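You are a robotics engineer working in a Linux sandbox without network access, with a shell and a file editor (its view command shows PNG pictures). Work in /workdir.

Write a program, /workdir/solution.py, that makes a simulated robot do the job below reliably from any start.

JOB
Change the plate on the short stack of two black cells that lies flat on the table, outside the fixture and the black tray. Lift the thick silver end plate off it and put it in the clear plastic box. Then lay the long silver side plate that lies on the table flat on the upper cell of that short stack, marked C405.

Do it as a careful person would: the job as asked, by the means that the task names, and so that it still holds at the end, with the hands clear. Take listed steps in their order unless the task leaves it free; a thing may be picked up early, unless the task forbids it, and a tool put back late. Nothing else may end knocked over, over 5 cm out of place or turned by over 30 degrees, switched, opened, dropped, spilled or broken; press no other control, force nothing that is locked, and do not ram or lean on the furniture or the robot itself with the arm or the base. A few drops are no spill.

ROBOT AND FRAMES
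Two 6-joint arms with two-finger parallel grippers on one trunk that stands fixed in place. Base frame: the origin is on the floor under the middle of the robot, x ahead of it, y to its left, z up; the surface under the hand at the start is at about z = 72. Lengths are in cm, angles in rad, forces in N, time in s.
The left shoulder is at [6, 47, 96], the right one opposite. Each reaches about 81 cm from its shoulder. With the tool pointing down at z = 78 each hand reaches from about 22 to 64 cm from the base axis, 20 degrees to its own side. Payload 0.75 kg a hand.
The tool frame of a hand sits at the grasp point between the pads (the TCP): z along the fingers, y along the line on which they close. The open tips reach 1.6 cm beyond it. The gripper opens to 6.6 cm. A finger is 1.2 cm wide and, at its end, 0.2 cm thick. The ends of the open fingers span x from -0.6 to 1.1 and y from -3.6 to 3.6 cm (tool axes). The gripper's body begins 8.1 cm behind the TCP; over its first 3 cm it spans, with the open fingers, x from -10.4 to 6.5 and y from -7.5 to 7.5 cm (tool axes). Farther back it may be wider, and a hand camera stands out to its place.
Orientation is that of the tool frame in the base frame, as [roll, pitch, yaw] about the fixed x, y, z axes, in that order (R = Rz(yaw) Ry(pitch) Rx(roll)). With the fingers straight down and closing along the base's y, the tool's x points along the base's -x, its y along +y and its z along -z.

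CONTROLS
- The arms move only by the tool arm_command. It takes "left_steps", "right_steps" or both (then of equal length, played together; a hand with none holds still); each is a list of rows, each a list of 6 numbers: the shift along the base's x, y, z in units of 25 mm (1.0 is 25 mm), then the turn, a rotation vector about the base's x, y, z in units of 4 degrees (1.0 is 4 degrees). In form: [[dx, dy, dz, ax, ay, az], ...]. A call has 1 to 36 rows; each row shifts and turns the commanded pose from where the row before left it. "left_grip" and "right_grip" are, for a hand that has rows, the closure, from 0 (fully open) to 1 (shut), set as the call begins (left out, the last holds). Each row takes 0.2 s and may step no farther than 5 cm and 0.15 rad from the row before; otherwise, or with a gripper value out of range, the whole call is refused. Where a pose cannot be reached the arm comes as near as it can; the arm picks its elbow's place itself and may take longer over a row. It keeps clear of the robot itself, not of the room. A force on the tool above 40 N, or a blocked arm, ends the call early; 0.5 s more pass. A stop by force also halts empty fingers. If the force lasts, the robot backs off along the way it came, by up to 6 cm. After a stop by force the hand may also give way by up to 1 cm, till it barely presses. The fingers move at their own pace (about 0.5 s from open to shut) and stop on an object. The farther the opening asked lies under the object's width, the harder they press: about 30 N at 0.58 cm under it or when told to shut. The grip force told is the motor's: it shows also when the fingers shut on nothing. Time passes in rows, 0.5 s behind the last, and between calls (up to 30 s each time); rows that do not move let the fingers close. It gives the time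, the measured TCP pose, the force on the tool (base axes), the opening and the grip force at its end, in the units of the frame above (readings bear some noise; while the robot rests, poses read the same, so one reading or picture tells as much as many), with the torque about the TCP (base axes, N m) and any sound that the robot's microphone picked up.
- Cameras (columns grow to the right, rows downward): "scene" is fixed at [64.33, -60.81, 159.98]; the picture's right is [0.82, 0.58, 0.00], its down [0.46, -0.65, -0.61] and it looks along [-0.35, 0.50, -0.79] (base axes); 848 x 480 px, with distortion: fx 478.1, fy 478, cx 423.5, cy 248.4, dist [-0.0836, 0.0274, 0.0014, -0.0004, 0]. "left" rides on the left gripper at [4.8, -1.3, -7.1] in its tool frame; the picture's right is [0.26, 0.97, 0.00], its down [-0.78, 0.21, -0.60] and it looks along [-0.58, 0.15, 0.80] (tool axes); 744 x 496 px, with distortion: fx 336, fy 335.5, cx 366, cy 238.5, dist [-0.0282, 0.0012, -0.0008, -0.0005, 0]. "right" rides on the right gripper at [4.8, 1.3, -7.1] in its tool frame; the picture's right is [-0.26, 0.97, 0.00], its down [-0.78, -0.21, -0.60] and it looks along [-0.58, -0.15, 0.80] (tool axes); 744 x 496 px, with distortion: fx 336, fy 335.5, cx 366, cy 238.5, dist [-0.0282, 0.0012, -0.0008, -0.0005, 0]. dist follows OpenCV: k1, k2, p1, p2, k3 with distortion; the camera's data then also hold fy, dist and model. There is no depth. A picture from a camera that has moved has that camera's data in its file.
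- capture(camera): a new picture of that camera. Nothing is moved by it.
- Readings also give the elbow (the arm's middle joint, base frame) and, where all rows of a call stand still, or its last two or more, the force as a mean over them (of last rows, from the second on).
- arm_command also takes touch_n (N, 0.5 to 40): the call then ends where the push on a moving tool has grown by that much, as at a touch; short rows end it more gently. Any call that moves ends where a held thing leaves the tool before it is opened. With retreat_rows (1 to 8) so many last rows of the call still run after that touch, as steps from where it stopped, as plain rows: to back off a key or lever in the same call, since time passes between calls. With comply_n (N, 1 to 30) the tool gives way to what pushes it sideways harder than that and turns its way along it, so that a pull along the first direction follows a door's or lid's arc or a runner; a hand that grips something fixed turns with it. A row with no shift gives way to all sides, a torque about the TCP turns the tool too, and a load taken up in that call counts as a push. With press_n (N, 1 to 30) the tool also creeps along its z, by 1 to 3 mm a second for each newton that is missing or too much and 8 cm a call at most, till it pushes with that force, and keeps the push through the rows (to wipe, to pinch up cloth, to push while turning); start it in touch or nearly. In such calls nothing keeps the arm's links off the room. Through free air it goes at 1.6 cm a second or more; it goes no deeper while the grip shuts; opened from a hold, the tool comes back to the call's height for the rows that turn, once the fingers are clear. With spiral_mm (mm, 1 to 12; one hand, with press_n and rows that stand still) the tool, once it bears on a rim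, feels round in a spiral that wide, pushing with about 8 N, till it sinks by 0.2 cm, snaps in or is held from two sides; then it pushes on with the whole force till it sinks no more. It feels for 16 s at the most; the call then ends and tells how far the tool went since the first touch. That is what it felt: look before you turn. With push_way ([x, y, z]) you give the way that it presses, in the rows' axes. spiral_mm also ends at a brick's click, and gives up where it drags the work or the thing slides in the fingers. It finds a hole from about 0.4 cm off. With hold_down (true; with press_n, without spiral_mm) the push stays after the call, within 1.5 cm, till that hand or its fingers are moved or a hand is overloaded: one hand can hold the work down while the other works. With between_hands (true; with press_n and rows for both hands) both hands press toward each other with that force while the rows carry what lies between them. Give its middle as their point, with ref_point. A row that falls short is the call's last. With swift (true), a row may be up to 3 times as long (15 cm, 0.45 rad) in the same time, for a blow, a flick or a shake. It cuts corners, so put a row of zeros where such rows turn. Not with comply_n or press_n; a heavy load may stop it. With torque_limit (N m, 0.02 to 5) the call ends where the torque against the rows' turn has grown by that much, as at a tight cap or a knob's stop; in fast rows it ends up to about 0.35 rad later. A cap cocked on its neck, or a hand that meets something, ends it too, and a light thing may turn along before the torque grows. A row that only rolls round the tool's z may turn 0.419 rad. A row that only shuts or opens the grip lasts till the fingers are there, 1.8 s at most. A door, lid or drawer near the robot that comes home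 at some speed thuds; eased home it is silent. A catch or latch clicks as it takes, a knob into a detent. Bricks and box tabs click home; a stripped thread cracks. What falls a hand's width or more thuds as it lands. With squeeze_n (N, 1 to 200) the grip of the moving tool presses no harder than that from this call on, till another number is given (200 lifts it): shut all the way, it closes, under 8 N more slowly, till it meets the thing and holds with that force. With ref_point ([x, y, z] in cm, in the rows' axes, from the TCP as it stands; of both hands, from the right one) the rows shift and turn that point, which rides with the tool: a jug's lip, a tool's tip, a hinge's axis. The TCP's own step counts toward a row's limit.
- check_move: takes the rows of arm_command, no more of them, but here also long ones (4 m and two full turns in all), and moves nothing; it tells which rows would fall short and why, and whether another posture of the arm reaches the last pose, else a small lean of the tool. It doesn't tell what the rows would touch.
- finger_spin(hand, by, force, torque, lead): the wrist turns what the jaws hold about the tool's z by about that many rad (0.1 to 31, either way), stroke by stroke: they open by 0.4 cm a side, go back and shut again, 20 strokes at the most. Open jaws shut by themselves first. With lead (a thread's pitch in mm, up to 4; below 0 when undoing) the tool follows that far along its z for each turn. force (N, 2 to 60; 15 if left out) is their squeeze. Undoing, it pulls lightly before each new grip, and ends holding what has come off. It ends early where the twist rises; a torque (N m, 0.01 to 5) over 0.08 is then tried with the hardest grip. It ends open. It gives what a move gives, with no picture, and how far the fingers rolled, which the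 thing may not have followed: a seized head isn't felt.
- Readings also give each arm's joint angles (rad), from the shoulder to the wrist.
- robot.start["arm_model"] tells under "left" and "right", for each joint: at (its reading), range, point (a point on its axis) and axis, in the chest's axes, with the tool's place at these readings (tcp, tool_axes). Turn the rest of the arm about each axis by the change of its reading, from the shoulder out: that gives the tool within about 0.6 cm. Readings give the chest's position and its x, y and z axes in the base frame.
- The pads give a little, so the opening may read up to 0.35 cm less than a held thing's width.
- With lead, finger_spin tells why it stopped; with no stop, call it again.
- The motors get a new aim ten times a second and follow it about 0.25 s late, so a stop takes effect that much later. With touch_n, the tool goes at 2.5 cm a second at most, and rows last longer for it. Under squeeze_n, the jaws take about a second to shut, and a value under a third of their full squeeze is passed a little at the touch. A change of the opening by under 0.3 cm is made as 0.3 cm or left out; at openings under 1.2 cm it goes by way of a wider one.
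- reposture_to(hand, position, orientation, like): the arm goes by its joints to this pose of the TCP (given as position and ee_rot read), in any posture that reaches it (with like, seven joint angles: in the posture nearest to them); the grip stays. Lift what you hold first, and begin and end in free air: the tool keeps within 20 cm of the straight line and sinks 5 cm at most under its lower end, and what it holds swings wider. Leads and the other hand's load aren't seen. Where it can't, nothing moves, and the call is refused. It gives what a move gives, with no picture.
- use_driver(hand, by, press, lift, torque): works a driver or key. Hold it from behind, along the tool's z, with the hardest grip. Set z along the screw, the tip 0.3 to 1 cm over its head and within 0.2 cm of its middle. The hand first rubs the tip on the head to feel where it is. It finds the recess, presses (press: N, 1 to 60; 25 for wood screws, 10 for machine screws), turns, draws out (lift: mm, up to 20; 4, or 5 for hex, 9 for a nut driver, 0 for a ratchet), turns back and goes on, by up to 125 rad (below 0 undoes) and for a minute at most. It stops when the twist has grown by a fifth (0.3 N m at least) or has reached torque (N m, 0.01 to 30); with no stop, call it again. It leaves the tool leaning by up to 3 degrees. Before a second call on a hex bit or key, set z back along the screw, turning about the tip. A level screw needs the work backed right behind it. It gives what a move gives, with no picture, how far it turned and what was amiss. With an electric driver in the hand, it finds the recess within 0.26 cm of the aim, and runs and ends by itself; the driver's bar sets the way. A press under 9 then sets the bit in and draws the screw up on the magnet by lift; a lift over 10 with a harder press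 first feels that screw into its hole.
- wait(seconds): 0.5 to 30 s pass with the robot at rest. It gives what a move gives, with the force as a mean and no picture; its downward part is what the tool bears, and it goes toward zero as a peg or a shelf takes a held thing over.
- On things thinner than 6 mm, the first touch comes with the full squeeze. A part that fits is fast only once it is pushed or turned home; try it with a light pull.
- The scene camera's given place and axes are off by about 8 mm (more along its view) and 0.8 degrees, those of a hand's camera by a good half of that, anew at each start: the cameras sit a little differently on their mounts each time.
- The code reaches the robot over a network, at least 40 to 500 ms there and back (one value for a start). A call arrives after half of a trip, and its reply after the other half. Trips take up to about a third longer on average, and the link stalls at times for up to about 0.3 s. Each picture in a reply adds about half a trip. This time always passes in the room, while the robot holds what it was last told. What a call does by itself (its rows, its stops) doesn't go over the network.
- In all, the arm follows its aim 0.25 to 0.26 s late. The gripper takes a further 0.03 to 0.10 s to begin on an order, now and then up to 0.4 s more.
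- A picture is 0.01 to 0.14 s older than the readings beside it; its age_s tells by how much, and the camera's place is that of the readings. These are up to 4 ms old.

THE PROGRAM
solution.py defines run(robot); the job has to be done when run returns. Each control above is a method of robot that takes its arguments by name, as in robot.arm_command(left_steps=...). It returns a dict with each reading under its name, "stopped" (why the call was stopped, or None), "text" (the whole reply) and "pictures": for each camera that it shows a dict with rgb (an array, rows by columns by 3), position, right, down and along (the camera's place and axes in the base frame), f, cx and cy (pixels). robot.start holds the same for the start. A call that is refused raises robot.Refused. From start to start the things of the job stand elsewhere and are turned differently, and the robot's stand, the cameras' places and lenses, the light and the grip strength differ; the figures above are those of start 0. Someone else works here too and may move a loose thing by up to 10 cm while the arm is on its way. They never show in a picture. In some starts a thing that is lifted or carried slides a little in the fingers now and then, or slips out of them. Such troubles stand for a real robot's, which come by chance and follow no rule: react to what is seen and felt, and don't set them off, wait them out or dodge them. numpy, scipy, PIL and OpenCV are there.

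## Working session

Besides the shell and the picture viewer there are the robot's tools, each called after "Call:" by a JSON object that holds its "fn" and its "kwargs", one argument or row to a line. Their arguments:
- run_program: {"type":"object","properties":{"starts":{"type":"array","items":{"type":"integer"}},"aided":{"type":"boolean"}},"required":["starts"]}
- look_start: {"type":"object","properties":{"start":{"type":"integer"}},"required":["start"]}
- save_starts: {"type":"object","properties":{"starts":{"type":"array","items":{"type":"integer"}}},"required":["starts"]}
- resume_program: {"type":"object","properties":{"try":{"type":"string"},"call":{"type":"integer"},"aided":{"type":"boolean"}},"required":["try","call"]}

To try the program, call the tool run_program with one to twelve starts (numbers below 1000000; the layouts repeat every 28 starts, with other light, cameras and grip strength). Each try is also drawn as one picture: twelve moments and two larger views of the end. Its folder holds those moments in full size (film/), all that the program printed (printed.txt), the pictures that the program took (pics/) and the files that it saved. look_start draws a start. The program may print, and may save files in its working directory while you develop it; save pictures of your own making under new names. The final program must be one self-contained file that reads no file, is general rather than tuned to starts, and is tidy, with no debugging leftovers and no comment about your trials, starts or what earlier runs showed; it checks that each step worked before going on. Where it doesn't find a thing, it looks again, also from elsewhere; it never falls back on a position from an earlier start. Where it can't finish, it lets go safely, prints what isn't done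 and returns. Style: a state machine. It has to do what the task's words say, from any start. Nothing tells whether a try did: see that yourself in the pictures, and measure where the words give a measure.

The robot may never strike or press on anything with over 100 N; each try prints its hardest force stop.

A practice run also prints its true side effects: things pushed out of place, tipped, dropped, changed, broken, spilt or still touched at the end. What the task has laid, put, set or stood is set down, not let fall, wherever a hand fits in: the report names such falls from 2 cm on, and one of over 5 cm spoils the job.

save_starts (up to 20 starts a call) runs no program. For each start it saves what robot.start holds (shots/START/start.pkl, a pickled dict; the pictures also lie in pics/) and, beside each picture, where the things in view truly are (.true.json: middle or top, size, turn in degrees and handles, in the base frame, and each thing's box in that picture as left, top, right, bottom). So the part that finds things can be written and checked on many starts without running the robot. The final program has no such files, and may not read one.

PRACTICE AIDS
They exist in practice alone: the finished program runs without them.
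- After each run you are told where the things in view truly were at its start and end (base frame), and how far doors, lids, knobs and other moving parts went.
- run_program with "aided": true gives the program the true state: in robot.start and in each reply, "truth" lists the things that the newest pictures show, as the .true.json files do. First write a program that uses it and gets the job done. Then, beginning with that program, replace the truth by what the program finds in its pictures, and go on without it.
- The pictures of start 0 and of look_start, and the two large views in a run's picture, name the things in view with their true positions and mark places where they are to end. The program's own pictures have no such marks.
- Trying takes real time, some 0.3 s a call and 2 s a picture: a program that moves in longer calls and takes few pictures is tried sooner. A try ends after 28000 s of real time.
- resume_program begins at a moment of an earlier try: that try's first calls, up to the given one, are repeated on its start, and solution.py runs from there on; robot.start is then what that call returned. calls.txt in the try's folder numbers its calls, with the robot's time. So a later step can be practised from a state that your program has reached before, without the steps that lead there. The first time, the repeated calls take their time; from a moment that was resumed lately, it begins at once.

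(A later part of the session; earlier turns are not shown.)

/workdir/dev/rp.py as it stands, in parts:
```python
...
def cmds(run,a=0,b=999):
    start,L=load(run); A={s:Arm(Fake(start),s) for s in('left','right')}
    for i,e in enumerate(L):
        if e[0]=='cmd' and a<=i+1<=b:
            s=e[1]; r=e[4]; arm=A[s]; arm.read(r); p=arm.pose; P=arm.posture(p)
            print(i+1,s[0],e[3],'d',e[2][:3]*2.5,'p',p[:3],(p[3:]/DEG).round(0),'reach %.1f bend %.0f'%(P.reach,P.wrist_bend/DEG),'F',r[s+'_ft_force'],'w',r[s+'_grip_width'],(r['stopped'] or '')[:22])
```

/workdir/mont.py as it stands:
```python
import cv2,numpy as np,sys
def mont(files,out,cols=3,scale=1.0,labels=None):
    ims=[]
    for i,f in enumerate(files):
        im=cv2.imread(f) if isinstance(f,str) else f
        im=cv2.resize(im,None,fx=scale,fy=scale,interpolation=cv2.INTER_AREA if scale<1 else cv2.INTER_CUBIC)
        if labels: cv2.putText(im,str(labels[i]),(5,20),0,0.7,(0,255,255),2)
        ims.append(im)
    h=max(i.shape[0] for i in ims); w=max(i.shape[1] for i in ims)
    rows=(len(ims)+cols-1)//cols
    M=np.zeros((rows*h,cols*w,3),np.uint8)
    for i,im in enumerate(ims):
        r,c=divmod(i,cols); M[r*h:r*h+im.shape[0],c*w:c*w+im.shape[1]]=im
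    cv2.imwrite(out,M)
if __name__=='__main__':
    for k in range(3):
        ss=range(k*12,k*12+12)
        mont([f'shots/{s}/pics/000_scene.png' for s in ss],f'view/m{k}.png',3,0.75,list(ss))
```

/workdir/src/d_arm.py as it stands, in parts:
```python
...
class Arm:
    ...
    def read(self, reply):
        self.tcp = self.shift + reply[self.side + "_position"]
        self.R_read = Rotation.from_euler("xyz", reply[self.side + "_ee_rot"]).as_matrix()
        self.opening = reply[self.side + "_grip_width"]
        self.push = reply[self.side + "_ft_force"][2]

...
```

```bash
cd /workdir && cat src/f_job.py; cat build.sh
```

```text
# ---------------------------------------------------------------- the job

STACK_TOP = TABLE + STACK.size[2]
BOX_FLOOR = TABLE + 0.4
BUTTON_TOP = TABLE + 8
WORK_AREA = (22, 74, -48, 48)
CONSOLE_AREA = (30, 75, 25, 62)
LOOKOUTS = {END_PLATE: [(54, -3), (44, -22), (44, 18)], STACK: [(54, -3), (50, -15), (50, 12)],
            BOX: [(40, -26), (42, -8), (45, -40)], SIDE_PLATE: [(46, 22), (54, 0), (50, 38), (42, -15)]}

# How far a fit may stray from its guess: the thing's shift and turn, then the camera's turn.
SCENE_SPREAD = np.r_[1, 1, 1, np.radians([0, 0, 2, 0, 0, 0])]
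AFAR_SPREAD = np.r_[1.5, 1.5, 0.7, np.radians([0, 0, 4, 3.5, 3.5, 0])]
CLOSE_SPREAD = np.r_[0.7, 0.7, 0.5, np.radians([0, 0, 2, 1.5, 1.5, 0])]
CARRIED_SPREAD = np.r_[1.2, 1.2, 1, np.radians([5, 5, 3, 0, 0, 0])]
GOOD, WEAK = 0.41, 0.32  # match qualities that are enough anywhere, and where the thing is expected
ATTEMPTS = 10


def spots_on(thing, rows):
    """Rows of (x, y, z, yaw, cost) in a thing's frame, as spots in the base frame."""
    rows = np.array(rows)
    return np.c_[thing.world(rows[:, :3]), rows[:, 3] + thing.yaw, rows[:, 4]]


def apart(a, b):
    """The distance between two places, seen from above."""
    return length(a[..., :2] - b[..., :2])


def alike(thing, other, distance):
    return other is not None and (apart(thing.position, other.position) < distance
                                  and abs(wrap(thing.yaw - other.yaw, math.pi)) < (4 + 1.5 * distance) * DEG)


def along_sight(camera, point, z):
    """The point at a height that a camera sees in the same direction as the given one."""
    ray = point - camera.position
    return point + ray * (z - point[2]) / ray[2]


class Job:
    """The state machine. Each state is a method that returns the next one."""

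    def __init__(self, robot):
        self.robot = robot
        self.arms = [Arm(robot, "left"), Arm(robot, "right")]
        self.things = {}  # by shape, in the frame in which the scene camera sees them
        self.button = None
        self.shape = self.leg = self.stops = None
        self.setbacks = 0

    def run(self):
        state = self.survey
        while state:
            try:
                state = state()
            except Setback as setback:
                print(f"Setback: {setback}.")
                self.setbacks += 1
                state = self.recover if self.setbacks <= ATTEMPTS + 2 else self.give_up

    # ---- seeing

    def scene_view(self):
        view = View(self.robot.capture(camera="scene")["pictures"]["scene"])
        return view.without([body for arm in self.arms for body in arm.bodies()], 4)

    def hand_view(self, arm):
        view = View(self.robot.capture(camera=arm.side)["pictures"][arm.side], arm.tcp)
        view.camera.position += arm.shift
        view.camera = view.camera.turned(arm.R @ arm.R_read.T)
        return view.without(arm.fingers(), 14)

    def regions(self, shape):
        """The areas in which a shape could be, each with the height at which it would lie."""
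        stack = self.things.get(STACK)
        if shape is STACK:
            return [(around(stack, 12) if stack else around(self.things[END_PLATE], 4), TABLE)]
        return [(WORK_AREA, TABLE)] + [(around(stack, 10) if stack else WORK_AREA, STACK_TOP)] * (shape is not BOX)

    def level(self, thing):
        """The height of what a thing lies on."""
        if thing.shape in (STACK, BOX):
            return TABLE
        if thing.position[2] > (TABLE + STACK_TOP) / 2:
            return STACK_TOP
        return BOX_FLOOR if BOX in self.things and self.in_box(thing) else TABLE

    def match(self, view, shape, spread):
        """Where a view shows a shape: at its last known place, unless it fits clearly better elsewhere."""
        known = self.things.get(shape)
        front = [thing for other, thing in self.things.items() if other not in (shape, BOX) and (
            known is None or length(thing.middle - view.camera.position) < length(known.middle - view.camera.position))]
        view = view.without([thing.world(thing.shape.corners) for thing in front], 1)
        match = search(view, shape, self.regions(shape), spread)
        if known:
            near = Matcher(view, known, spread).best(3000)
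            match = match if match.evidence > 1.25 * near.evidence else near
        return match if match.quality > (WEAK if alike(match.thing, known, 4.5) else GOOD) else None

    def notice(self, scene, shape):
        """Note where the scene camera sees a shape; tells whether it does."""
        match = self.match(scene, shape, SCENE_SPREAD)
        if match:
            thing = match.thing
            self.things[shape] = Thing(shape, along_sight(scene.camera, thing.position, self.level(thing)), rz(thing.yaw))
        return bool(match)

    def inspect(self, arm, shape, spread, drift):
        """Measure a shape with a hand's camera; tells whether it is seen.

        Up to `drift`, a difference from its known place is put down to the arm's readings, which are corrected.
        """
        match = self.match(self.hand_view(arm), shape, spread)
        if match:
            seen = match.thing
            if not alike(seen, self.things.get(shape), drift):
                self.things[shape] = Thing(shape, np.r_[seen.position[:2], self.level(seen)], rz(seen.yaw))
            thing = self.things[shape]
            turn = rz(wrap(thing.yaw - seen.yaw, math.pi))
            arm.correct(thing.position + turn @ (arm.tcp - seen.position), turn @ match.turn @ arm.R)
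        return bool(match)

    def look_from_above(self, place):
        """Hold the nearer hand high over a place on the table; gives its arm."""
        arm = self.arms[int(place[1] < -2)]
        span = place - arm.shoulder[:2]
        bearing = math.atan2(span[1], span[0])
        x, y, _ = arm.shoulder + max(length(span) - 19, 26) * unit(bearing)
        self.travel(arm, arm.within_reach(np.array([x, y, TABLE + 27, bearing, -12 * DEG, 0]), 53))
        return arm

    def look_for(self, shape):
        """Search for a shape with the hands' cameras."""
        for place in [self.things[shape].position[:2]] * (shape in self.things) + LOOKOUTS[shape]:
            if self.inspect(self.look_from_above(place), shape, AFAR_SPREAD, 0):
                return
        raise Setback(f"the {shape.name} isn't to be seen")

    def check_load(self, scene):
        """Correct the arm's readings and the grip by where the scene camera sees the held part."""
        arm, grip = self.leg[:2]
        match = Matcher(scene, self.held(), CARRIED_SPREAD).best(4000)
        if match.quality > WEAK:
            tips = along_sight(scene.camera, match.thing.world(grip[:3]), arm.pose[2])
            arm.correct(arm.tcp + tips - arm.pose[:3], arm.R)
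            self.leg = self.leg._replace(grip=grip._replace(heading=arm.pose[3] - match.thing.yaw))

    def held(self):
        spot = held_spot(self.leg.arm.pose, self.leg.grip)
        return Thing(self.shape, spot[:3], rz(spot[3]))

    # ---- moving

    def room(self, arm, load=None):
        """An arm's surroundings, for the empty hand or with a shape as its load."""
        obstacles = [TABLE_TOP, PLATFORM, TRUNK, Block((13, -28 * arm.outward), (9, 20), 200, 0)]
        obstacles += [obstacle_of(thing) for shape, thing in self.things.items() if shape is not load]
        if STACK in self.things:  # the fixture and its hoses stand behind the stack
            middle = self.things[STACK].position
            obstacles += [Block(middle + [51, -23, 0], (30, 40), 200, 0), Block(middle + [44, -42, 0], (30, 40), TABLE + 7, 0)]
        if self.button is not None:  # the console, and its row of controls
            obstacles += [Block(self.button + [2.5, 11, 0], (8.5, 19), TABLE + 5.5, 0),
                          Block(self.button + [0, 11, 0], (4, 15), BUTTON_TOP + 1.5, 0)]
        return Room(arm, obstacles, HANDLING[load].reach if load else MAX_REACH)

    def park(self, arm):
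        rest = np.r_[arm.shift + [13, 24 * arm.outward, TABLE + 32], -75 * DEG * arm.outward, 0, 0]
        if length(arm.pose[:3] - rest[:3]) > 5:
            self.go(arm, rest, 3)

    def go(self, arm, pose, tolerance):
        stops = self.room(arm).route(arm.pose, pose)
        if stops is None:
            raise Setback(f"the {arm.side} arm has no clear way")
        for stop in stops[:-1]:
            arm.move(stop, 2)
        arm.move(pose, tolerance)

    def travel(self, arm, pose):
        """Move an empty hand, with the other one out of the way."""
        for other in self.arms:
            if other is not arm:
                self.park(other)
        self.go(arm, pose, 1.5)

    def let_go(self, arm):
        arm.grip(arm.opening + 1.4)
        arm.rise(raised(arm.pose, 3), 3.5)
        arm.grip(FULL_OPENING)

    # ---- choosing

    def destinations(self):
        """Where the part is to end, and where on the table it may be set down on the way, to be taken anew."""
        stack, shifts = self.things[STACK], (-1.0, -0.5, 0, 0.5, 1.0)
        if self.shape is END_PLATE:
            goals = spots_on(self.things[BOX], [[x, 0, BOX_FLOOR - TABLE, yaw, (x / 3) ** 2]
                                                for x, yaw in grid(range(-2, 3), (0, math.pi))])
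        else:
            goals = spots_on(stack, [[x, y, STACK.size[2], yaw * DEG + half, (yaw / 15) ** 2 + x * x + y * y]
                                     for x, y, yaw, half in grid(shifts, shifts, range(-40, 41, 5), (0, math.pi))])
        stages = grid(range(30, 59, 4), range(-8, 33, 4), [TABLE], np.arange(0, 360, 15) * DEG, [3])
        rooms = self.rooms()
        goals = rooms[0].fitting(self.shape, goals)
        return np.r_[goals, onward(rooms, self.shape, stages, goals)]

    def rooms(self):
        return [self.room(arm, self.shape) for arm in self.arms]

    def options(self):
        """The legs that could come next."""
        part, rooms = self.things[self.shape], self.rooms()
        spots = self.destinations()
        options = legs(rooms, part, spots, True)
        if HANDLING[self.shape].draw:
            options += legs(rooms, part, onward(rooms, self.shape, slides(part.spot, 6.5) + [0, 0, 0, 0, 1], spots), False)
        return options

    def plan(self):
        """Choose the arm, the grip and the spot for the part's next move; tells whether it starts as it did before."""
        def same(leg):
            return self.leg and leg.arm is self.leg.arm and length((leg.pick - self.leg.pick) * [1, 1, 0, 0, 9, 0]) < 2 \
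                and abs(wrap(leg.pick[3] - self.leg.pick[3])) < 12 * DEG

        for leg in sorted(self.options(), key=lambda leg: leg.cost - bool(same(leg)))[:25]:
            room, grip = self.room(leg.arm, self.shape), leg.grip
            if not leg.carried or room.carry_route(self.shape, grip, lifted(room.launch(self.shape, grip, leg.pick), grip), leg.spot):
                kept, self.leg = same(leg), leg
                return kept
        raise Setback(f"there is no safe way to move the {self.shape.name}")

    def reroute(self, first):
        """Choose the spot for the part in the hand, and the stops on the way there from a pose."""
        leg, room, spots = self.leg, self.room(self.leg.arm, self.shape), self.destinations()
        change = apart(spots, leg.spot) / 15 + abs(wrap(spots[:, 3] - leg.spot[3])) / 2
        costs = room.place_costs(spots, leg.grip)[:, 0] + change
        for i in np.argsort(costs)[:min(12, np.isfinite(costs).sum())]:
            self.leg, self.stops = leg._replace(spot=spots[i]), room.carry_route(self.shape, leg.grip, first, spots[i])
            if self.stops:
                return
        raise Setback(f"there is no clear way for the {self.shape.name}")

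    def viewpoint(self, arm, thing, heading):
        """A pose, with about this heading, from which the hand's camera sees all of a thing."""
        farther, turn, lean = grid((0, 4, 8, 14), np.arange(-60, 61, 15) * DEG, np.arange(0, 41, 10) * DEG).T
        poses = np.c_[np.zeros((len(lean), 3)), heading + turn, lean, 0 * lean]
        distance = 10 + 0.9 * thing.shape.size[0] + farther
        poses[:, :3] = thing.position - np.einsum("nij,nj->ni", orientation(poses), LENS + distance[:, None] * SIGHT - TIP)
        room = self.room(arm)
        cost = room.pose_cost(poses, MAX_REACH - 1.5) + 16 * np.maximum(1 - room.hand_gap(poses) / 7, 0) ** 2
        return poses[np.argmin(cost + farther / 15 + turn ** 2 + 2 * lean ** 2)]

    # ---- what is done

    def in_box(self, thing):
        inside = self.things[BOX].local(thing.position)
        return abs(inside[0]) < 10 and abs(inside[1]) < 7 and inside[2] < 3

    def boxed(self):
        return END_PLATE in self.things and BOX in self.things and self.in_box(self.things[END_PLATE])

    def laid(self):
        plate, stack = self.things.get(SIDE_PLATE), self.things.get(STACK)
        return bool(plate and stack) and apart(plate.position, stack.position) < 2.2 and plate.position[2] == STACK_TOP

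    # ---- states

    def survey(self):
        """With both hands out of the way, find the things of the job and the console beside them."""
        for arm in self.arms:
            self.park(arm)
        scene = self.scene_view()
        for shape in (END_PLATE, STACK, BOX, SIDE_PLATE):
            if not self.notice(scene, shape) and (shape not in self.things or shape is self.shape):
                self.look_for(shape)
                self.notice(scene, shape)
        if self.button is None:
            self.button = red_button(scene, CONSOLE_AREA, BUTTON_TOP)
        if self.button is None:
            self.button = red_button(self.hand_view(self.look_from_above((52, 44))), CONSOLE_AREA, BUTTON_TOP)
        return self.choose

    def choose(self):
        self.shape = END_PLATE if not self.boxed() else SIDE_PLATE if not self.laid() else None
        if self.shape is None:
            return self.finish
        self.leg = None
        self.plan()
        return self.approach

    def approach(self):
        """Look at the part from a little way off, with the hand that is to take it."""
        for _ in range(4):
            arm, part = self.leg.arm, self.things[self.shape]
            self.travel(arm, self.viewpoint(arm, part, self.leg.pick[3]))
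            self.notice(self.scene_view(), self.shape)
            if alike(part, self.things[self.shape], 3) and not self.inspect(arm, self.shape, AFAR_SPREAD, 4.5):
                raise Setback(f"the {self.shape.name} isn't where it was")
            self.plan()
            if self.leg.arm is arm and alike(part, self.things[self.shape], 3):
                return self.hover
        raise Setback(f"the {self.shape.name} can't be approached")

    def hover(self):
        """Hold the fingers over the grip, and correct their place by close looks."""
        arm, part = self.leg.arm, self.things[self.shape]
        for _ in range(4):
            self.go(arm, arm.within_reach(raised(self.leg.pick, 4.5), MAX_REACH - 0.2), 0.6)
            before = arm.tcp
            if not self.inspect(arm, self.shape, CLOSE_SPREAD, 2):
                raise Setback(f"the {self.shape.name} isn't under the hand")
            kept = self.plan()
            if self.leg.arm is not arm or self.things[self.shape] is not part:
                return self.approach
            if kept and length(arm.tcp - before) < 1.2:
                return self.grasp
        raise Setback(f"the hand doesn't settle over the {self.shape.name}")

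    def grasp(self):
        arm, grip, pick = self.leg[:3]
        arm.grip(grip.width + 3)
        arm.move(raised(pick, 2.8), 0.25)
        if arm.lower(pick) > 0.7:
            raise Setback("the fingers landed on something")
        arm.grip(0)
        if not max(EMPTY, grip.width - 0.4) < arm.opening < grip.width + 0.4:
            raise Setback(f"the fingers missed the {self.shape.name}")
        arm.loaded = True
        self.leg = self.leg._replace(pick=np.r_[arm.pose[:2], pick[2:]])
        return self.lift if self.leg.carried else self.draw

    def draw(self):
        """Shift a part that lies out of reach for lifting to where it can be lifted."""
        arm, place = self.leg.arm, hand_pose(self.leg.spot, self.leg.grip)
        arm.follow(raised(place, 1.5))
        if not arm.is_at(place, 1):
            arm.follow(place)
        self.things[self.shape] = self.held()
        self.let_go(arm)
        return self.survey

    def lift(self):
        arm, grip, pick = self.leg[:3]
        slack = HANDLING[self.shape].slack
        launch = self.room(arm, self.shape).launch(self.shape, grip, pick)
        self.reroute(lifted(launch, grip))
        if not arm.is_at(launch, 0.7):
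            arm.follow(raised(launch, 2.5))
            slack -= 2
        arm.rise(self.stops[0], slack)
        return self.carry

    def carry(self):
        for stop in self.stops:
            self.leg.arm.move(stop, 1.2)
            if apart(stop, self.stops[-1]) < 6:
                return self.aim

    def aim(self):
        """From over the spot, see where the part and the things round it really are."""
        arm, scene = self.leg.arm, self.scene_view()
        self.check_load(scene)
        self.things[self.shape] = self.held()
        for shape in (STACK, BOX):
            self.notice(scene, shape)
        self.reroute(arm.pose)
        return self.set_down if apart(arm.pose, self.stops[-1]) < 10 else self.carry

    def set_down(self):
        arm, place = self.leg.arm, hand_pose(self.leg.spot, self.leg.grip)
        for stop in self.stops:
            arm.move(stop, 0.5)
        if arm.lower(place) > 1.8:
            arm.rise(raised(arm.pose, 3), HANDLING[self.shape].slack)
            raise Setback(f"the {self.shape.name} met something on the way down")
        self.things[self.shape] = Thing(self.shape, self.leg.spot[:3], rz(self.leg.spot[3]))
        self.let_go(arm)
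        return self.survey

    def recover(self):
        """Go on with a part that is in the air; otherwise let go and begin again from a fresh look."""
        for arm in self.arms:
            if arm.loaded:
                if self.setbacks < ATTEMPTS and length(arm.pose[2:3] - self.leg.pick[2]) > 1.5:
                    return self.aim
                arm.lower(np.r_[arm.pose[:2], TABLE, arm.pose[3:]])
            if arm.closure > 0:
                self.let_go(arm)
        return self.survey if self.setbacks < ATTEMPTS else self.give_up

    def finish(self):
        for arm in self.arms:
            self.park(arm)
        print("Done: the end plate is in the box and the side plate lies on the stack.")

    def give_up(self):
        if not self.boxed():
            print("Not done: the end plate isn't in the box.")
        if not self.laid():
            print("Not done: the side plate isn't laid on the stack.")


def run(robot):
    Job(robot).run()
#!/bin/sh
cd /workdir
if [ "$1" = final ]; then cat src/*.py > solution.py; else cat src/*.py dev/diag.py > solution.py; fi
python3 -c "import solution" && wc -l solution.py
```

```bash
cd /workdir && cat dev/diag.py dev/rp.py dev/p1.py; ls runs; ls runs/013_start0
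```

```text
# ======== diagnostics (development only)
import pickle, time, traceback
np.set_printoptions(suppress=True, precision=2, linewidth=200)
LOG = []; TRUE = {}; CUR = {}
def truth_things(tl):
    T = {}
    for t in tl or []:
        if 'foot_top_z' not in t or 'yaw' not in t: continue
        p = np.array([*t['centre'][:2], t['foot_top_z'][0]]); R = rz(np.radians(t['yaw'])); th = None
        if t['name'] == 'end plate': th = Thing(END_PLATE, p, R)
        if t['name'] == 'side plate': th = Thing(SIDE_PLATE, p, R)
        if t['name'] == 'reject box': th = Thing(BOX, p, R)
        if t['name'] == 'battery cell' and 77.5 < t['centre'][2] < 80 and abs(t['centre'][1]) < 15 and t['centre'][0] < 64 and t.get('tilt', 0) < 20: th = Thing(STACK, [p[0], p[1] - 0.2, 72], R)
        if th: th.raw = t; T[th.shape] = th
    return T
class Spy:
    def __init__(s, r): s.r = r; s.start = r.start; s.Refused = r.Refused; s.t = 0; s.n = 0; s.pics = 0; TRUE.update(truth_things(r.start.get('truth')))
    def arm_command(s, **k):
        r = s.r.arm_command(**k); s.t = r['t']; s.n += 1
        if r['stopped']: print('   STOP', s.n, r['stopped'][:90])
        extra = [l for l in r['text'].split('\n') if 'sound' in l.lower() or 'heard' in l.lower()]
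        if extra: print('   SOUND', s.n, extra)
        side = 'left' if 'left_steps' in k else 'right'
        LOG.append(('cmd', side, np.sum(k[side + '_steps'], 0), len(k[side + '_steps']), {a: b for a, b in r.items() if a.startswith(side) or a in ('t', 'stopped')}, np.array(k[side + '_steps'])))
        return r
    def capture(s, camera):
        r = s.r.capture(camera=camera); s.n += 1; s.pics += 1; TRUE.update(truth_things(r.get('truth')))
        job = CUR['job']; pic = dict(r['pictures'][camera]); pic['rgb'] = cv2.imencode('.png', pic['rgb'])[1]
        LOG.append(('pic', camera, pic, r.get('truth'), [(a.tcp, a.R_read, a.twist, a.opening, a.shift) for a in job.arms], CUR.get('state'),
                    {sh.name: (t.position.copy(), t.yaw) for sh, t in job.things.items()}, job.leg and tuple(job.leg.grip), job.shape and job.shape.name))
        return r
def terr(th):
    tr = TRUE.get(th.shape)
    if tr is None: return f'at {th.position.round(1)} {th.yaw / DEG:.0f}'
    return f'err {(th.position - tr.position).round(1)} {wrap(th.yaw - tr.yaw, math.pi) / DEG:.0f}'
def ps(p): return f'{p[:3].round(1)} {(np.r_[wrap(p[3]), p[4:]] / DEG).round()}'
def wrapm(cls, name, before=None, after=None):
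    f = getattr(cls, name)
    def g(self, *a, **k):
        if before: before(self, *a, **k)
        r = f(self, *a, **k)
        if after: after(self, r, *a, **k)
        return r
    setattr(cls, name, g)
PEEK = True
for _n in ('survey', 'choose', 'approach', 'hover', 'grasp', 'draw', 'lift', 'carry', 'aim', 'set_down', 'recover', 'finish', 'give_up'):
    def _b(self, _n=_n):
        CUR['state'] = _n; print(f'[{_n}] call {self.robot.n} t {self.robot.t:.0f}')
        if PEEK and _n in ('lift', 'draw', 'aim'):
            a = self.leg.arm; self.robot.capture(a.side)
            if self.shape in TRUE: print('    held', terr(self.held()), 'tilt', TRUE[self.shape].raw['tilt'], 'w', a.opening)
    wrapm(Job, _n, _b)
_Mbest = Matcher.best
def _best(self, *a):
    m = _Mbest(self, *a); CUR.setdefault('q', []).append(m.quality); return m
Matcher.best = _best
def _match(self, m, view, shape, spread):
    print(f'    #{self.robot.pics} {shape.name}', f'q{m.quality:.2f} s{m.share:.2f} {terr(m.thing)}' if m else f'NONE q{max(CUR["q"]):.2f}'); CUR['q'] = []
wrapm(Job, 'match', lambda *a: CUR.update(q=[]), _match)
def _plan(self, r):
    l = self.leg; pl = hand_pose(l.spot, l.grip)
    if not r: print(f'    plan {l.arm.side} c{l.cost:.1f} {"carry" if l.carried else "draw"} grip {np.array(l.grip[:2]).round(1)} pick {ps(l.pick)} place {ps(pl)} reach {l.arm.posture(np.array([l.pick, pl])).reach.round(1)}')
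wrapm(Job, 'plan', None, _plan)
wrapm(Job, 'reroute', None, lambda self, r, f: print('    route', [ps(s) for s in self.stops[-1:]], len(self.stops), 'from', ps(f), 'R %.1f' % self.leg.arm.posture(f).reach))
wrapm(Arm, 'correct', None, lambda self, r, *a: print('    shift', self.shift.round(1), 'twist', (cv2.Rodrigues(self.twist)[0].ravel() / DEG).round(1)))
wrapm(Job, 'check_load', lambda *a: CUR.update(q=[]), lambda self, r, s: print('    load q%.2f' % CUR['q'][-1], terr(self.held())))
def _low(self, r, pose):
    e = self.pose - pose; e[3] = wrap(e[3]); print(f'    lowered: off {e[:3].round(1)} {(e[3:] / DEG).round(1)}')
wrapm(Arm, 'lower', None, _low)
wrapm(Arm, 'grip', None, lambda self, r, o: o == 0 and print('    shut', self.opening))
import io, contextlib
def run(robot):
    spy = CUR['spy'] = Spy(robot); job = CUR['job'] = Job(spy); t0 = time.process_time(); out = io.StringIO()
    with contextlib.redirect_stdout(out):
        try: job.run()
        except Exception: print('CRASH', traceback.format_exc())
    open('diag.txt', 'w').write(out.getvalue())
    print('\n'.join(l[:110] for l in out.getvalue().split('\n') if l.startswith(('Setback', 'Done', 'Not', 'CRASH', '   STOP', '   SOUND')))[-700:])
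    print('calls', spy.n, 'pics', spy.pics, 't', spy.t, 'cpu %.0f' % (time.process_time() - t0), 'legs', out.getvalue().count('[grasp]'))
    pickle.dump((robot.start['arm_model'], {k: v for k, v in robot.start.items() if k not in ('pictures',)}, LOG), open('log.pkl', 'wb'))
import sys,json,time,pickle,glob; sys.path.insert(0,'/workdir')
for f in sorted(glob.glob('/workdir/src/*.py')): exec(compile(open(f).read(),f,'exec'))
from mont import mont
np.set_printoptions(suppress=True,precision=2,linewidth=220)
_s=open('/workdir/dev/diag.py').read(); exec(_s[_s.index('def truth_things'):_s.index('class Spy')])
class Fake:
    def __init__(s,start): s.start=start
def load(run):
    _,start,L=pickle.load(open(glob.glob(f'/workdir/runs/{run}*/log.pkl')[0] if '/' not in run else run,'rb')); return start,L
def pics(run):
    start,L=load(run); out=[]; T=truth_things(start.get('truth'))
    for e in L:
        if e[0]!='pic': continue
        _,cam,pic,truth,arms,state,things,shift,shape=e[:9]
        pic=dict(pic); T=dict(T); T.update(truth_things(truth))
        A=[Arm(Fake(start),s) for s in('left','right')]
        for a,x in zip(A,arms): a.tcp,a.R_read,a.twist,a.opening=x[:4]; a.shift=x[4] if len(x)>4 else np.zeros(3); a.shoulder=a.shoulder+a.shift
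        out.append(dict(cam=cam,pic=pic,T=T,arms=A,state=state,things=things,grip=shift,shape=shape,arm=A[cam=='right'],n=len(out)+1,run=run))
    return out
def picture(p):
    pic=dict(p['pic']); pic['rgb']=cv2.imdecode(pic['rgb'],1); return pic
def view_of(p,twist=True,margin=14):
    pic=picture(p)
    if p['cam']=='scene': return View(pic).without([b for a in p['arms'] for b in a.bodies()],4)
    a=p['arm']; v=View(pic,a.tcp); v.camera.position+=a.shift
    if not twist: a.twist=np.eye(3)
    v.camera=v.camera.turned(a.R@a.R_read.T); return v.without(a.fingers(),margin)
def draw(view,items,scale=1):
    im=view.rgb[...,::-1].copy(); im[view.free==0]=im[view.free==0]//4*3+np.array([50,0,0],np.uint8)
    im=cv2.resize(im,None,fx=scale,fy=scale,interpolation=cv2.INTER_CUBIC)
    for th,cam,col in items:
        P,_=seen_edges(th,cam)
        for u in cam.project(th.world(P)):
            if abs(u).max()<5000: cv2.circle(im,tuple(np.round((u+0.5)*scale-0.5).astype(int)),1,col,-1)
    return im
SH={s.name:s for s in(END_PLATE,SIDE_PLATE,BOX,STACK)}
def cmds(run,a=0,b=999):
    start,L=load(run); A={s:Arm(Fake(start),s) for s in('left','right')}
    for i,e in enumerate(L):
        if e[0]=='cmd' and a<=i+1<=b:
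            s=e[1]; r=e[4]; arm=A[s]; arm.read(r); p=arm.pose; P=arm.posture(p)
            print(i+1,s[0],e[3],'d',e[2][:3]*2.5,'p',p[:3],(p[3:]/DEG).round(0),'reach %.1f bend %.0f'%(P.reach,P.wrist_bend/DEG),'F',r[s+'_ft_force'],'w',r[s+'_grip_width'],(r['stopped'] or '')[:22])
exec(open('/workdir/dev/s1.py').read().split("if __name__")[0])
np.set_printoptions(suppress=True,precision=1,linewidth=250)
def show(job):
    l=job.leg; g=l.grip; room=job.room(l.arm,job.shape); pl=hand_pose(l.spot,g); la=room.launch(job.shape,g,l.pick) if l.carried else pl; part=job.things[job.shape]
    rt=room.carry_route(job.shape,g,raised(la,1.5+g.droop),l.spot) if l.carried else [pl]; sl=held_spot(la,g)-held_spot(l.pick,g)
    ref=job.things[BOX] if job.shape is END_PLATE and l.spot[2]==BOX_FLOOR else job.things[STACK]
    return f'{l.arm.side[0]} c{l.cost:.1f} g({g.x:.1f},{g.y:.1f}) l{g.lean/DEG:.0f} sw{wrap(l.pick[3]-g.heading-part.yaw)/DEG:.0f} sl({sl[0]:.0f},{sl[1]:.0f},{sl[3]/DEG:.0f}) h{wrap(l.pick[3])/DEG:.0f}>{wrap(pl[3])/DEG:.0f} {ref.shape.name[0]}{l.spot[:3]-ref.position} gap{room.hand_gap(np.array([l.pick,pl]))} r{l.arm.posture(np.array([l.pick,la,pl])).reach} z{max(q[2] for q in rt):.0f}'
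if __name__=='__main__':
  which=[SH[sys.argv[1].replace('_',' ')]]
  for s in map(int,sys.argv[2:] or range(28)):
    d,T=shot(s); job=Job(Fake(d)); job.things=dict(T); job.button=T[STACK].position+[-2.9,49.8,8]
    for shape in which:
        t0=time.time(); out=f'{s:2d} {T[STACK].position[:2].round()}'; job.shape=shape
        if shape is SIDE_PLATE: del job.things[END_PLATE]
        for k in range(3):
            job.leg=None
            try: job.plan()
            except Setback as e: out+=' NONE'; break
            out+=' | '+show(job); l=job.leg; job.things[shape]=Thing(shape,l.spot[:3],rz(l.spot[3]))
            if (job.boxed() if shape is END_PLATE else job.laid()): break
        print(out,"%.1fs"%(time.time()-t0),flush=True)
003_start4
004_start0
005_start11
006_start13
006_start4
007_start11
008_start11
009_start11
010_start11
011_start0
011_start1
011_start2
011_start3
011_start4
011_start5
012_start4
013_start0
013_start1
013_start2
calls.txt
diag.txt
film
film.png
log.pkl
pics
printed.txt
solution.py
```

```bash
cd /workdir && cut -c1-220 runs/013_start0/diag.txt | tail -n 90
```

```text
    plan right c0.3 carry grip [0.4 5.3] pick [29.  11.4 72.2] [105.  40.   0.] place [53.8 -4.2 81.2] [ 5. 40.  0.] reach [53.6 53.7]
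[approach] call 136 t 299
    #31 side plate q0.68 s0.41 err [ 1.  -1.8  0.6] -0
    #32 side plate q0.68 s1.00 err [ 0.7 -1.4  0.1] -0
    shift [ 1.1 -0.5 -0.4] twist [ 0.9  0.4 -0.8]
[hover] call 140 t 308
    #33 side plate q0.56 s0.41 err [ 1.  -1.  -0.1] -0
    shift [ 0.9 -0.7 -0.3] twist [ 1.3  0.8 -1.3]
[grasp] call 143 t 318
    lowered: off [0.1 0.2 0.2] [ 0.2  0.6 -0.3]
    shut 0.16
[lift] call 151 t 331
    held err [ 1.1 -1.1  0.2] -0 tilt 0 w 0.16
    route ['[53.8 -4.2 85.6] [ 5. 40.  0.]'] 3 from [29.2 11.8 74.2] [105.  40.   0.] R 53.7
[carry] call 153 t 336
[aim] call 156 t 346
    held err [ 0.4 -1.2  1.2] -1 tilt 5 w 0.16
    shift [ 1.2 -0.6 -0.3] twist [ 1.3  0.8 -1.3]
    load q0.68 err [ 0.6 -1.1  1.2] -0
    #36 stack q0.58 s0.64 err [ 0.7 -1.2 -0.3] 0
    #36 box q0.60 s1.00 err [ 1.  -1.7  0.6] 0
    route ['[53.6 -4.1 85.6] [ 5. 40.  0.]'] 2 from [53.7 -3.7 88.2] [ 6. 42. -1.] R 54.1
[set_down] call 158 t 346
    lowered: off [ 0.2  0.4 -0.2] [-0.   1.   0.7]
[survey] call 169 t 364
    #37 end plate q0.46 s1.00 err [ 0.9 -1.3 -0.2] -0
    #37 stack q0.42 s0.73 err [ -6.5 -16.4  -2.2] 90
    #37 box q0.59 s1.00 err [ 1.  -1.7  0.6] 0
    #37 side plate q0.63 s0.97 err [ 0.8 -1.4  0.1] 0
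[choose] call 173 t 374
Setback: there is no safe way to move the side plate.
[recover] call 173 t 374
[survey] call 173 t 374
    #38 end plate q0.45 s0.62 err [ 1.2 -1.6  0.5] -1
    #38 stack q0.45 s1.00 err [-13.2 -27.5   2.9] -1
    #38 box q0.59 s1.00 err [ 1.  -1.7  0.6] 0
    #38 side plate q0.62 s1.00 err [ 0.8 -1.5  0.2] 0
[choose] call 174 t 374
Setback: there is no safe way to move the side plate.
[recover] call 174 t 374
[survey] call 174 t 374
    #39 end plate q0.34 s0.46 err [4.1 1.2 0.3] 2
    #39 stack q0.46 s1.00 err [-13.2 -27.5   2.9] -1
    #39 box q0.60 s1.00 err [ 1.  -1.7  0.6] 0
    #39 side plate q0.62 s1.00 err [ 0.8 -1.5  0.2] 0
[choose] call 175 t 374
Setback: there is no safe way to move the side plate.
[recover] call 175 t 374
[survey] call 175 t 374
    #40 end plate q0.34 s0.46 err [4.1 1.2 0.3] 2
    #40 stack q0.45 s1.00 err [-13.2 -27.4   2.9] -1
    #40 box q0.59 s1.00 err [ 1.  -1.7  0.6] 0
    #40 side plate q0.62 s1.00 err [ 0.8 -1.5  0.2] 0
[choose] call 176 t 374
Setback: there is no safe way to move the side plate.
[recover] call 176 t 374
[survey] call 176 t 374
    #41 end plate q0.34 s0.46 err [4.1 1.2 0.3] 2
    #41 stack q0.45 s1.00 err [-13.2 -27.4   2.9] -1
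    #41 box q0.59 s1.00 err [ 1.  -1.7  0.6] 0
    #41 side plate q0.62 s1.00 err [ 0.8 -1.4  0.2] 1
[choose] call 177 t 374
Setback: there is no safe way to move the side plate.
[recover] call 177 t 374
[survey] call 177 t 374
    #42 end plate q0.34 s0.46 err [4.1 1.3 0.2] 2
    #42 stack q0.46 s1.00 err [-13.2 -27.4   2.9] -1
    #42 box q0.59 s1.00 err [ 1.  -1.7  0.6] 0
    #42 side plate q0.62 s1.00 err [ 0.8 -1.4  0.2] 0
[choose] call 178 t 374
Setback: there is no safe way to move the side plate.
[recover] call 178 t 374
[survey] call 178 t 374
    #43 end plate q0.34 s0.46 err [4.1 1.3 0.2] 2
    #43 stack q0.45 s1.00 err [-13.2 -27.4   2.9] -1
    #43 box q0.59 s1.00 err [ 1.  -1.7  0.6] 0
    #43 side plate q0.62 s1.00 err [ 0.8 -1.5  0.2] 0
[choose] call 179 t 374
Setback: there is no safe way to move the side plate.
[recover] call 179 t 374
[survey] call 179 t 374
    #44 end plate q0.34 s0.46 err [4.1 1.3 0.1] 2
    #44 stack q0.45 s1.00 err [-13.2 -27.4   2.9] -1
    #44 box q0.59 s1.00 err [ 1.  -1.7  0.6] 0
    #44 side plate q0.62 s1.00 err [ 0.8 -1.4  0.2] 0
[choose] call 180 t 374
Setback: there is no safe way to move the side plate.
[recover] call 180 t 374
[give_up] call 180 t 374
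Not done: the side plate isn't laid on the stack.
```

```bash
cd /workdir && cut -c1-200 runs/013_start1/diag.txt | head -n 100 | tail -n 78; python3 -c "
exec(open('dev/rp.py').read())
cmds('013_start1',50,92)" | cut -c1-190
```

```text
    #7 box q0.63 s1.00 err [0.3 0.1 0.9] -1
    #7 side plate q0.68 s1.00 err [ 0.6 -0.   0.1] 0
[choose] call 34 t 78
    plan right c0.3 carry grip [0.5 0. ] pick [55.8 -5.6 81.5] [49. 30.  0.] place [ 39.3 -29.4  72.9] [-9. 30.  0.] reach [54.1 30.1]
[approach] call 34 t 78
    #8 end plate q0.45 s0.85 err [ 0.5 -0.1 -0.5] -0
    #9 end plate q0.54 s0.89 err [0.6 1.  0.6] -1
    shift [ 0.8 -1.2 -0.9] twist [-1.9 -1.1 -0.3]
[hover] call 38 t 88
    #10 end plate q0.51 s0.46 err [-0.1 -1.1 -0.2] 2
    shift [ 1.3 -0.2 -0.7] twist [0.3 2.4 0.5]
[grasp] call 41 t 98
    lowered: off [ 0.4  0.3 -0.2] [ 0.3  1.1 -0.2]
    shut 0.56
[lift] call 53 t 120
    held err [ 1.1  0.1 -0.3] -0 tilt 0 w 0.56
    route ['[ 39.3 -29.4  76.9] [-9. 30.  0.]'] 3 from [54.3 -5.4 83. ] [39. 30.  0.] R 52.5
   STOP 56 stopped in row 5 (right hand): the held thing left the tool; the commanded pose is now the
Setback: the part slipped out of the fingers.
[recover] call 56 t 126
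[survey] call 59 t 132
    #12 end plate q0.45 s1.00 err [ 0.4 -0.  -0.4] -0
    #12 stack q0.55 s0.64 err [ 0.4 -0.   0.7] -0
    #12 box q0.63 s1.00 err [0.3 0.1 0.9] -1
    #12 side plate q0.68 s1.00 err [ 0.6 -0.   0.1] 0
[choose] call 62 t 138
    plan right c0.1 carry grip [0.2 0. ] pick [52.3 -5.9 81.5] [39. 20.  0.] place [ 38.6 -29.3  72.9] [171.  20.   0.] reach [54.1 42.1]
[approach] call 62 t 138
    #13 end plate q0.49 s0.60 err [ 0.5 -0.  -1. ] -0
    #14 end plate q0.56 s0.92 err [ 0.8  0.3 -0.3] -1
    shift [ 1.1 -0.5 -0.4] twist [-0.4  2.2 -0.2]
[hover] call 66 t 148
    #15 end plate q0.52 s0.50 err [0.4 0.  0.3] -0
    shift [ 1.1 -0.5 -0.7] twist [ 0.7  1.5 -0.4]
[grasp] call 69 t 158
    lowered: off [ 0.2  0.1 -0.5] [-0.3  0.5 -0.1]
    shut 0.56
[lift] call 79 t 176
    held err [ 0.6 -0.1 -0.5] 1 tilt 0 w 0.56
    route ['[ 38.4 -29.3  76.9] [171.  25.   0.]'] 4 from [52.7 -5.8 83. ] [39. 25.  0.] R 53.5
   STOP 81 stopped in row 7 (right hand): the force on the tool passed its limit at 40 N (the reading
   STOP 82 stopped in row 5 (right hand): the force on the tool passed its limit at 40 N (the reading
   STOP 83 stopped in row 5 (right hand): the force on the tool passed its limit at 40 N (the reading
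Setback: the right arm was stopped: stopped in row 5 (right hand): the force on the tool passed its limit at 40 N (the readings are from after the stop); the commanded pose is now the measured one.
[recover] call 83 t 183
    lowered: off [0.2 0.4 6.3] [0.1 1.6 0. ]
[survey] call 89 t 194
    #17 end plate NONE q0.38
    #18 end plate q0.51 s0.67 err [-3.3 -1.9  2.4] 1
    shift [ 1.1 -0.5 -3.2] twist [-1.6 12.3 -0.8]
    #18 end plate q0.39 s0.87 err [ 0.2 -0.6 -0.8] -2
    #18 stack q0.47 s1.00 err [ 0.8 -0.1 -0.8] -0
    #18 box q0.63 s1.00 err [0.3 0.1 0.9] -1
    #18 side plate q0.68 s1.00 err [ 0.6 -0.   0.1] 0
[choose] call 95 t 208
    plan right c0.2 carry grip [0.1 0. ] pick [43.2 -6.9 72.5] [35. 15.  0.] place [ 38.7 -29.3  72.9] [171.  15.   0.] reach [46.1 43.3]
[approach] call 95 t 208
    #19 end plate q0.42 s0.40 err [ 0.1 -0.5 -2.2] -3
    #20 end plate q0.54 s0.84 err [-5.4  0.8  0.6] -2
    shift [ 1.1 -0.5 -3.8] twist [-5.6 17.3 -0.1]
    plan right c0.0 carry grip [0. 0.] pick [37.4 -5.6 72.5] [40. 10.  0.] place [ 38.9 -29.3  72.9] [-9. 10.  0.] reach [44.1 31.9]
    #21 end plate q0.41 s0.54 err [ 0.2 -0.5  0.5] -1
    plan right c0.3 carry grip [0. 0.] pick [43.  -7.  72.5] [36. 10.  0.] place [ 38.9 -29.3  72.9] [-9. 10.  0.] reach [46.4 31.9]
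    #22 end plate q0.42 s0.40 err [ 0.1 -0.5 -1.9] -2
    #23 end plate q0.55 s0.77 err [-5.8  0.9  0.1] -3
    shift [ 1.1 -0.5 -3.9] twist [-6.3 17.6 -0. ]
    plan right c0.0 carry grip [0. 0.] pick [37.  -5.6 72.5] [39. 10.  0.] place [ 38.9 -29.3  72.9] [-9. 10.  0.] reach [44. 32.]
    #24 end plate q0.42 s0.55 err [ 0.2 -0.5  0.3] -1
    plan right c0.3 carry grip [0.1 0. ] pick [43.1 -6.9 72.5] [36. 15.  0.] place [ 38.9 -29.3  72.9] [-9. 15.  0.] reach [44.9 31.1]
Setback: the end plate can't be approached.
[recover] call 110 t 244
[survey] call 110 t 244
    #25 end plate q0.39 s0.87 err [ 0.3 -0.6 -0.7] -3
    #25 stack q0.47 s1.00 err [ 0.8 -0.1 -0.9] -0
    #25 box q0.64 s1.00 err [0.3 0.1 0.9] -1
    #25 side plate q0.68 s1.00 err [ 0.6 -0.   0.1] 0
[choose] call 113 t 252
    plan right c0.2 carry grip [0.1 0. ] pick [43.2 -6.9 72.5] [34. 15.  0.] place [ 38.9 -29.3  72.9] [-9. 15.  0.] reach [45.1 31.1]
50 r 1 d [ 0.24  0.14 -0.6 ] p [54.3  -5.43 82.62] [49. 32. -0.] reach 53.6 bend 37 F [-19.0, -14.5, 2.6] w 3.6 
51 r 1 d [ 0.23  0.1  -0.6 ] p [54.38 -5.14 81.97] [49. 32.  0.] reach 53.6 bend 36 F [-19.4, -14.6, 3.2] w 3.6 
52 r 1 d [ 0.15 -0.17 -0.6 ] p [54.94 -4.97 82.01] [50. 34. -0.] reach 53.7 bend 34 F [3.4, 3.4, 6.4] w 3.6 
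53 r 4 d [0. 0. 0.] p [54.99 -5.07 81.89] [50. 34. -0.] reach 53.6 bend 34 F [6.8, 5.2, 7.8] w 0.56 
55 r 5 d [-1.91 -0.03  2.81] p [53.1  -5.55 81.94] [39. 31. -0.] reach 52.8 bend 35 F [20.6, 16.5, -6.6] w 0.56 
56 r 11 d [-9.17  3.16 16.75] p [49.52 -3.87 88.82] [39. 31. -0.] reach 52.5 bend 42 F [-2.9, -4.0, -1.6] w 0.0 stopped in row 5 (righ
57 r 4 d [0. 0. 0.] p [49.51 -3.83 88.85] [39. 31.  0.] reach 52.5 bend 42 F [-5.5, -6.0, -2.3] w 1.4 
58 r 5 d [-0.8  -0.83  6.5 ] p [48.63 -4.81 93.18] [40. 29. -0.] reach 53.1 bend 51 F [-2.8, -1.6, -9.9] w 1.4 
59 r 4 d [0. 0. 0.] p [48.63 -4.75 93.36] [40. 29. -0.] reach 53.1 bend 51 F [6.2, 7.7, -4.3] w 6.6 
60 r 7 d [-2.79 -2.87 10.63] p [ 46.36  -7.25 104.25] [39. 29. -0.] reach 54.5 bend 65 F [-0.7, -0.1, -9.6] w 6.6 
61 r 16 d [-33.13 -15.89  -0.49] p [ 12.94 -23.66 106.68] [75.  5.  1.] reach 39.8 bend 90 F [4.9, 12.7, 5.3] w 6.6 
63 r 13 d [26.51  7.3   0.1 ] p [ 38.82 -16.35 106.67] [40. 12.  0.] reach 52.1 bend 84 F [-15.0, -12.6, -11.6] w 6.6 
64 r 7 d [  4.44   4.37 -11.18] p [ 43.37 -12.17  95.53] [39. 13. -0.] reach 51.6 bend 69 F [-8.0, -7.1, 1.1] w 6.6 
67 r 7 d [6.73 5.77 0.09] p [50.34 -6.26 95.05] [39. 26. -0.] reach 54.8 bend 58 F [-17.3, -17.2, -3.5] w 6.6 
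68 r 6 d [ 1.01  1.   -8.65] p [51.58 -4.98 87.07] [38. 28. -0.] reach 53.6 bend 45 F [4.6, 3.5, 6.0] w 6.6 
70 r 4 d [0. 0. 0.] p [51.53 -5.1  86.77] [38. 28. -1.] reach 53.5 bend 45 F [-3.4, -3.9, 2.1] w 3.6 
71 r 2 d [-0.13 -0.18 -1.75] p [51.15 -5.09 85.11] [38. 27.  1.] reach 53.5 bend 45 F [-8.5, -6.8, 2.8] w 3.6 
72 r 1 d [ 0.18 -0.18 -0.08] p [51.31 -5.25 85.07] [38. 27.  1.] reach 53.5 bend 45 F [-5.7, -3.5, 2.8] w 3.6 
73 r 2 d [ 0.02 -0.02 -1.34] p [51.53 -5.29 83.95] [38. 27.  1.] reach 53.5 bend 43 F [3.8, 3.6, 6.3] w 3.6 
74 r 1 d [-0.19  0.01 -0.6 ] p [51.46 -5.31 83.39] [38. 26.  1.] reach 53.4 bend 43 F [4.0, 3.7, 6.7] w 3.6 
75 r 1 d [-0.13  0.03 -0.6 ] p [51.29 -5.28 82.8 ] [38. 26.  1.] reach 53.2 bend 42 F [4.6, 4.5, 6.3] w 3.6 
76 r 1 d [ 0.03  0.   -0.6 ] p [51.24 -5.34 82.13] [38. 27.  1.] reach 52.9 bend 40 F [4.1, 4.7, 6.1] w 3.6 
77 r 1 d [ 0.1   0.07 -0.6 ] p [51.28 -5.29 81.81] [38. 27.  1.] reach 52.9 bend 40 F [-6.4, -5.5, 8.9] w 3.6 
78 r 1 d [ 0.06  0.02 -0.6 ] p [51.5  -5.17 81.78] [38. 27.  1.] reach 53.1 bend 40 F [-18.9, -16.5, 11.1] w 3.56 
79 r 4 d [0. 0. 0.] p [51.65 -5.27 81.78] [38. 27.  0.] reach 53.1 bend 40 F [-12.4, -13.1, 9.9] w 0.56 
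81 r 13 d [-10.37   2.08  18.95] p [47.07 -5.25 82.01] [38. 21.  0.] reach 52.1 bend 46 F [3.5, 4.0, -0.5] w 0.56 stopped in row 7 (righ
82 r 11 d [-5.94  1.94 18.73] p [44.85 -5.41 82.51] [38. 17. -1.] reach 52.0 bend 50 F [-8.5, -9.0, -1.6] w 0.56 stopped in row 5 (righ
83 r 11 d [-3.8   2.01 18.25] p [43.72 -5.25 83.27] [38. 16. -1.] reach 52.0 bend 52 F [-6.3, -6.8, -2.1] w 0.56 stopped in row 5 (righ
84 r 3 d [ 0.   0.  -2.5] p [44.05 -4.94 81.71] [38. 17. -0.] reach 51.7 bend 49 F [3.1, 4.1, 5.0] w 0.6 
85 r 3 d [-0.31 -0.28 -2.51] p [43.98 -4.98 79.8 ] [39. 17. -1.] reach 51.6 bend 47 F [3.5, 5.4, 7.1] w 0.84 
86 r 3 d [-0.23 -0.26 -2.51] p [43.88 -4.9  78.98] [38. 18. -1.] reach 51.2 bend 45 F [2.3, 6.1, 24.1] w 0.96 
87 r 4 d [0. 0. 0.] p [43.5  -4.56 79.07] [39. 18. -0.] reach 51.2 bend 45 F [-2.2, 1.9, 1.6] w 2.32 
88 r 5 d [-0.38 -0.46  6.5 ] p [43.   -6.15 80.97] [39. 17. -1.] reach 50.3 bend 46 F [11.8, 13.9, -6.9] w 2.36 
89 r 4 d [0. 0. 0.] p [42.99 -6.21 81.04] [39. 17. -1.] reach 50.2 bend 46 F [13.3, 16.2, -6.7] w 6.52 
90 r 10 d [-2.17 -2.52 22.95] p [ 41.57  -8.12 103.8 ] [38. 16. -1.] reach 55.7 bend 82 F [-1.8, -2.8, -10.2] w 6.52 
91 r 16 d [-28.65 -15.3    0.01] p [ 12.81 -23.68 106.22] [74.  4.  2.] reach 39.7 bend 90 F [5.4, 12.4, 6.1] w 6.52 
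```

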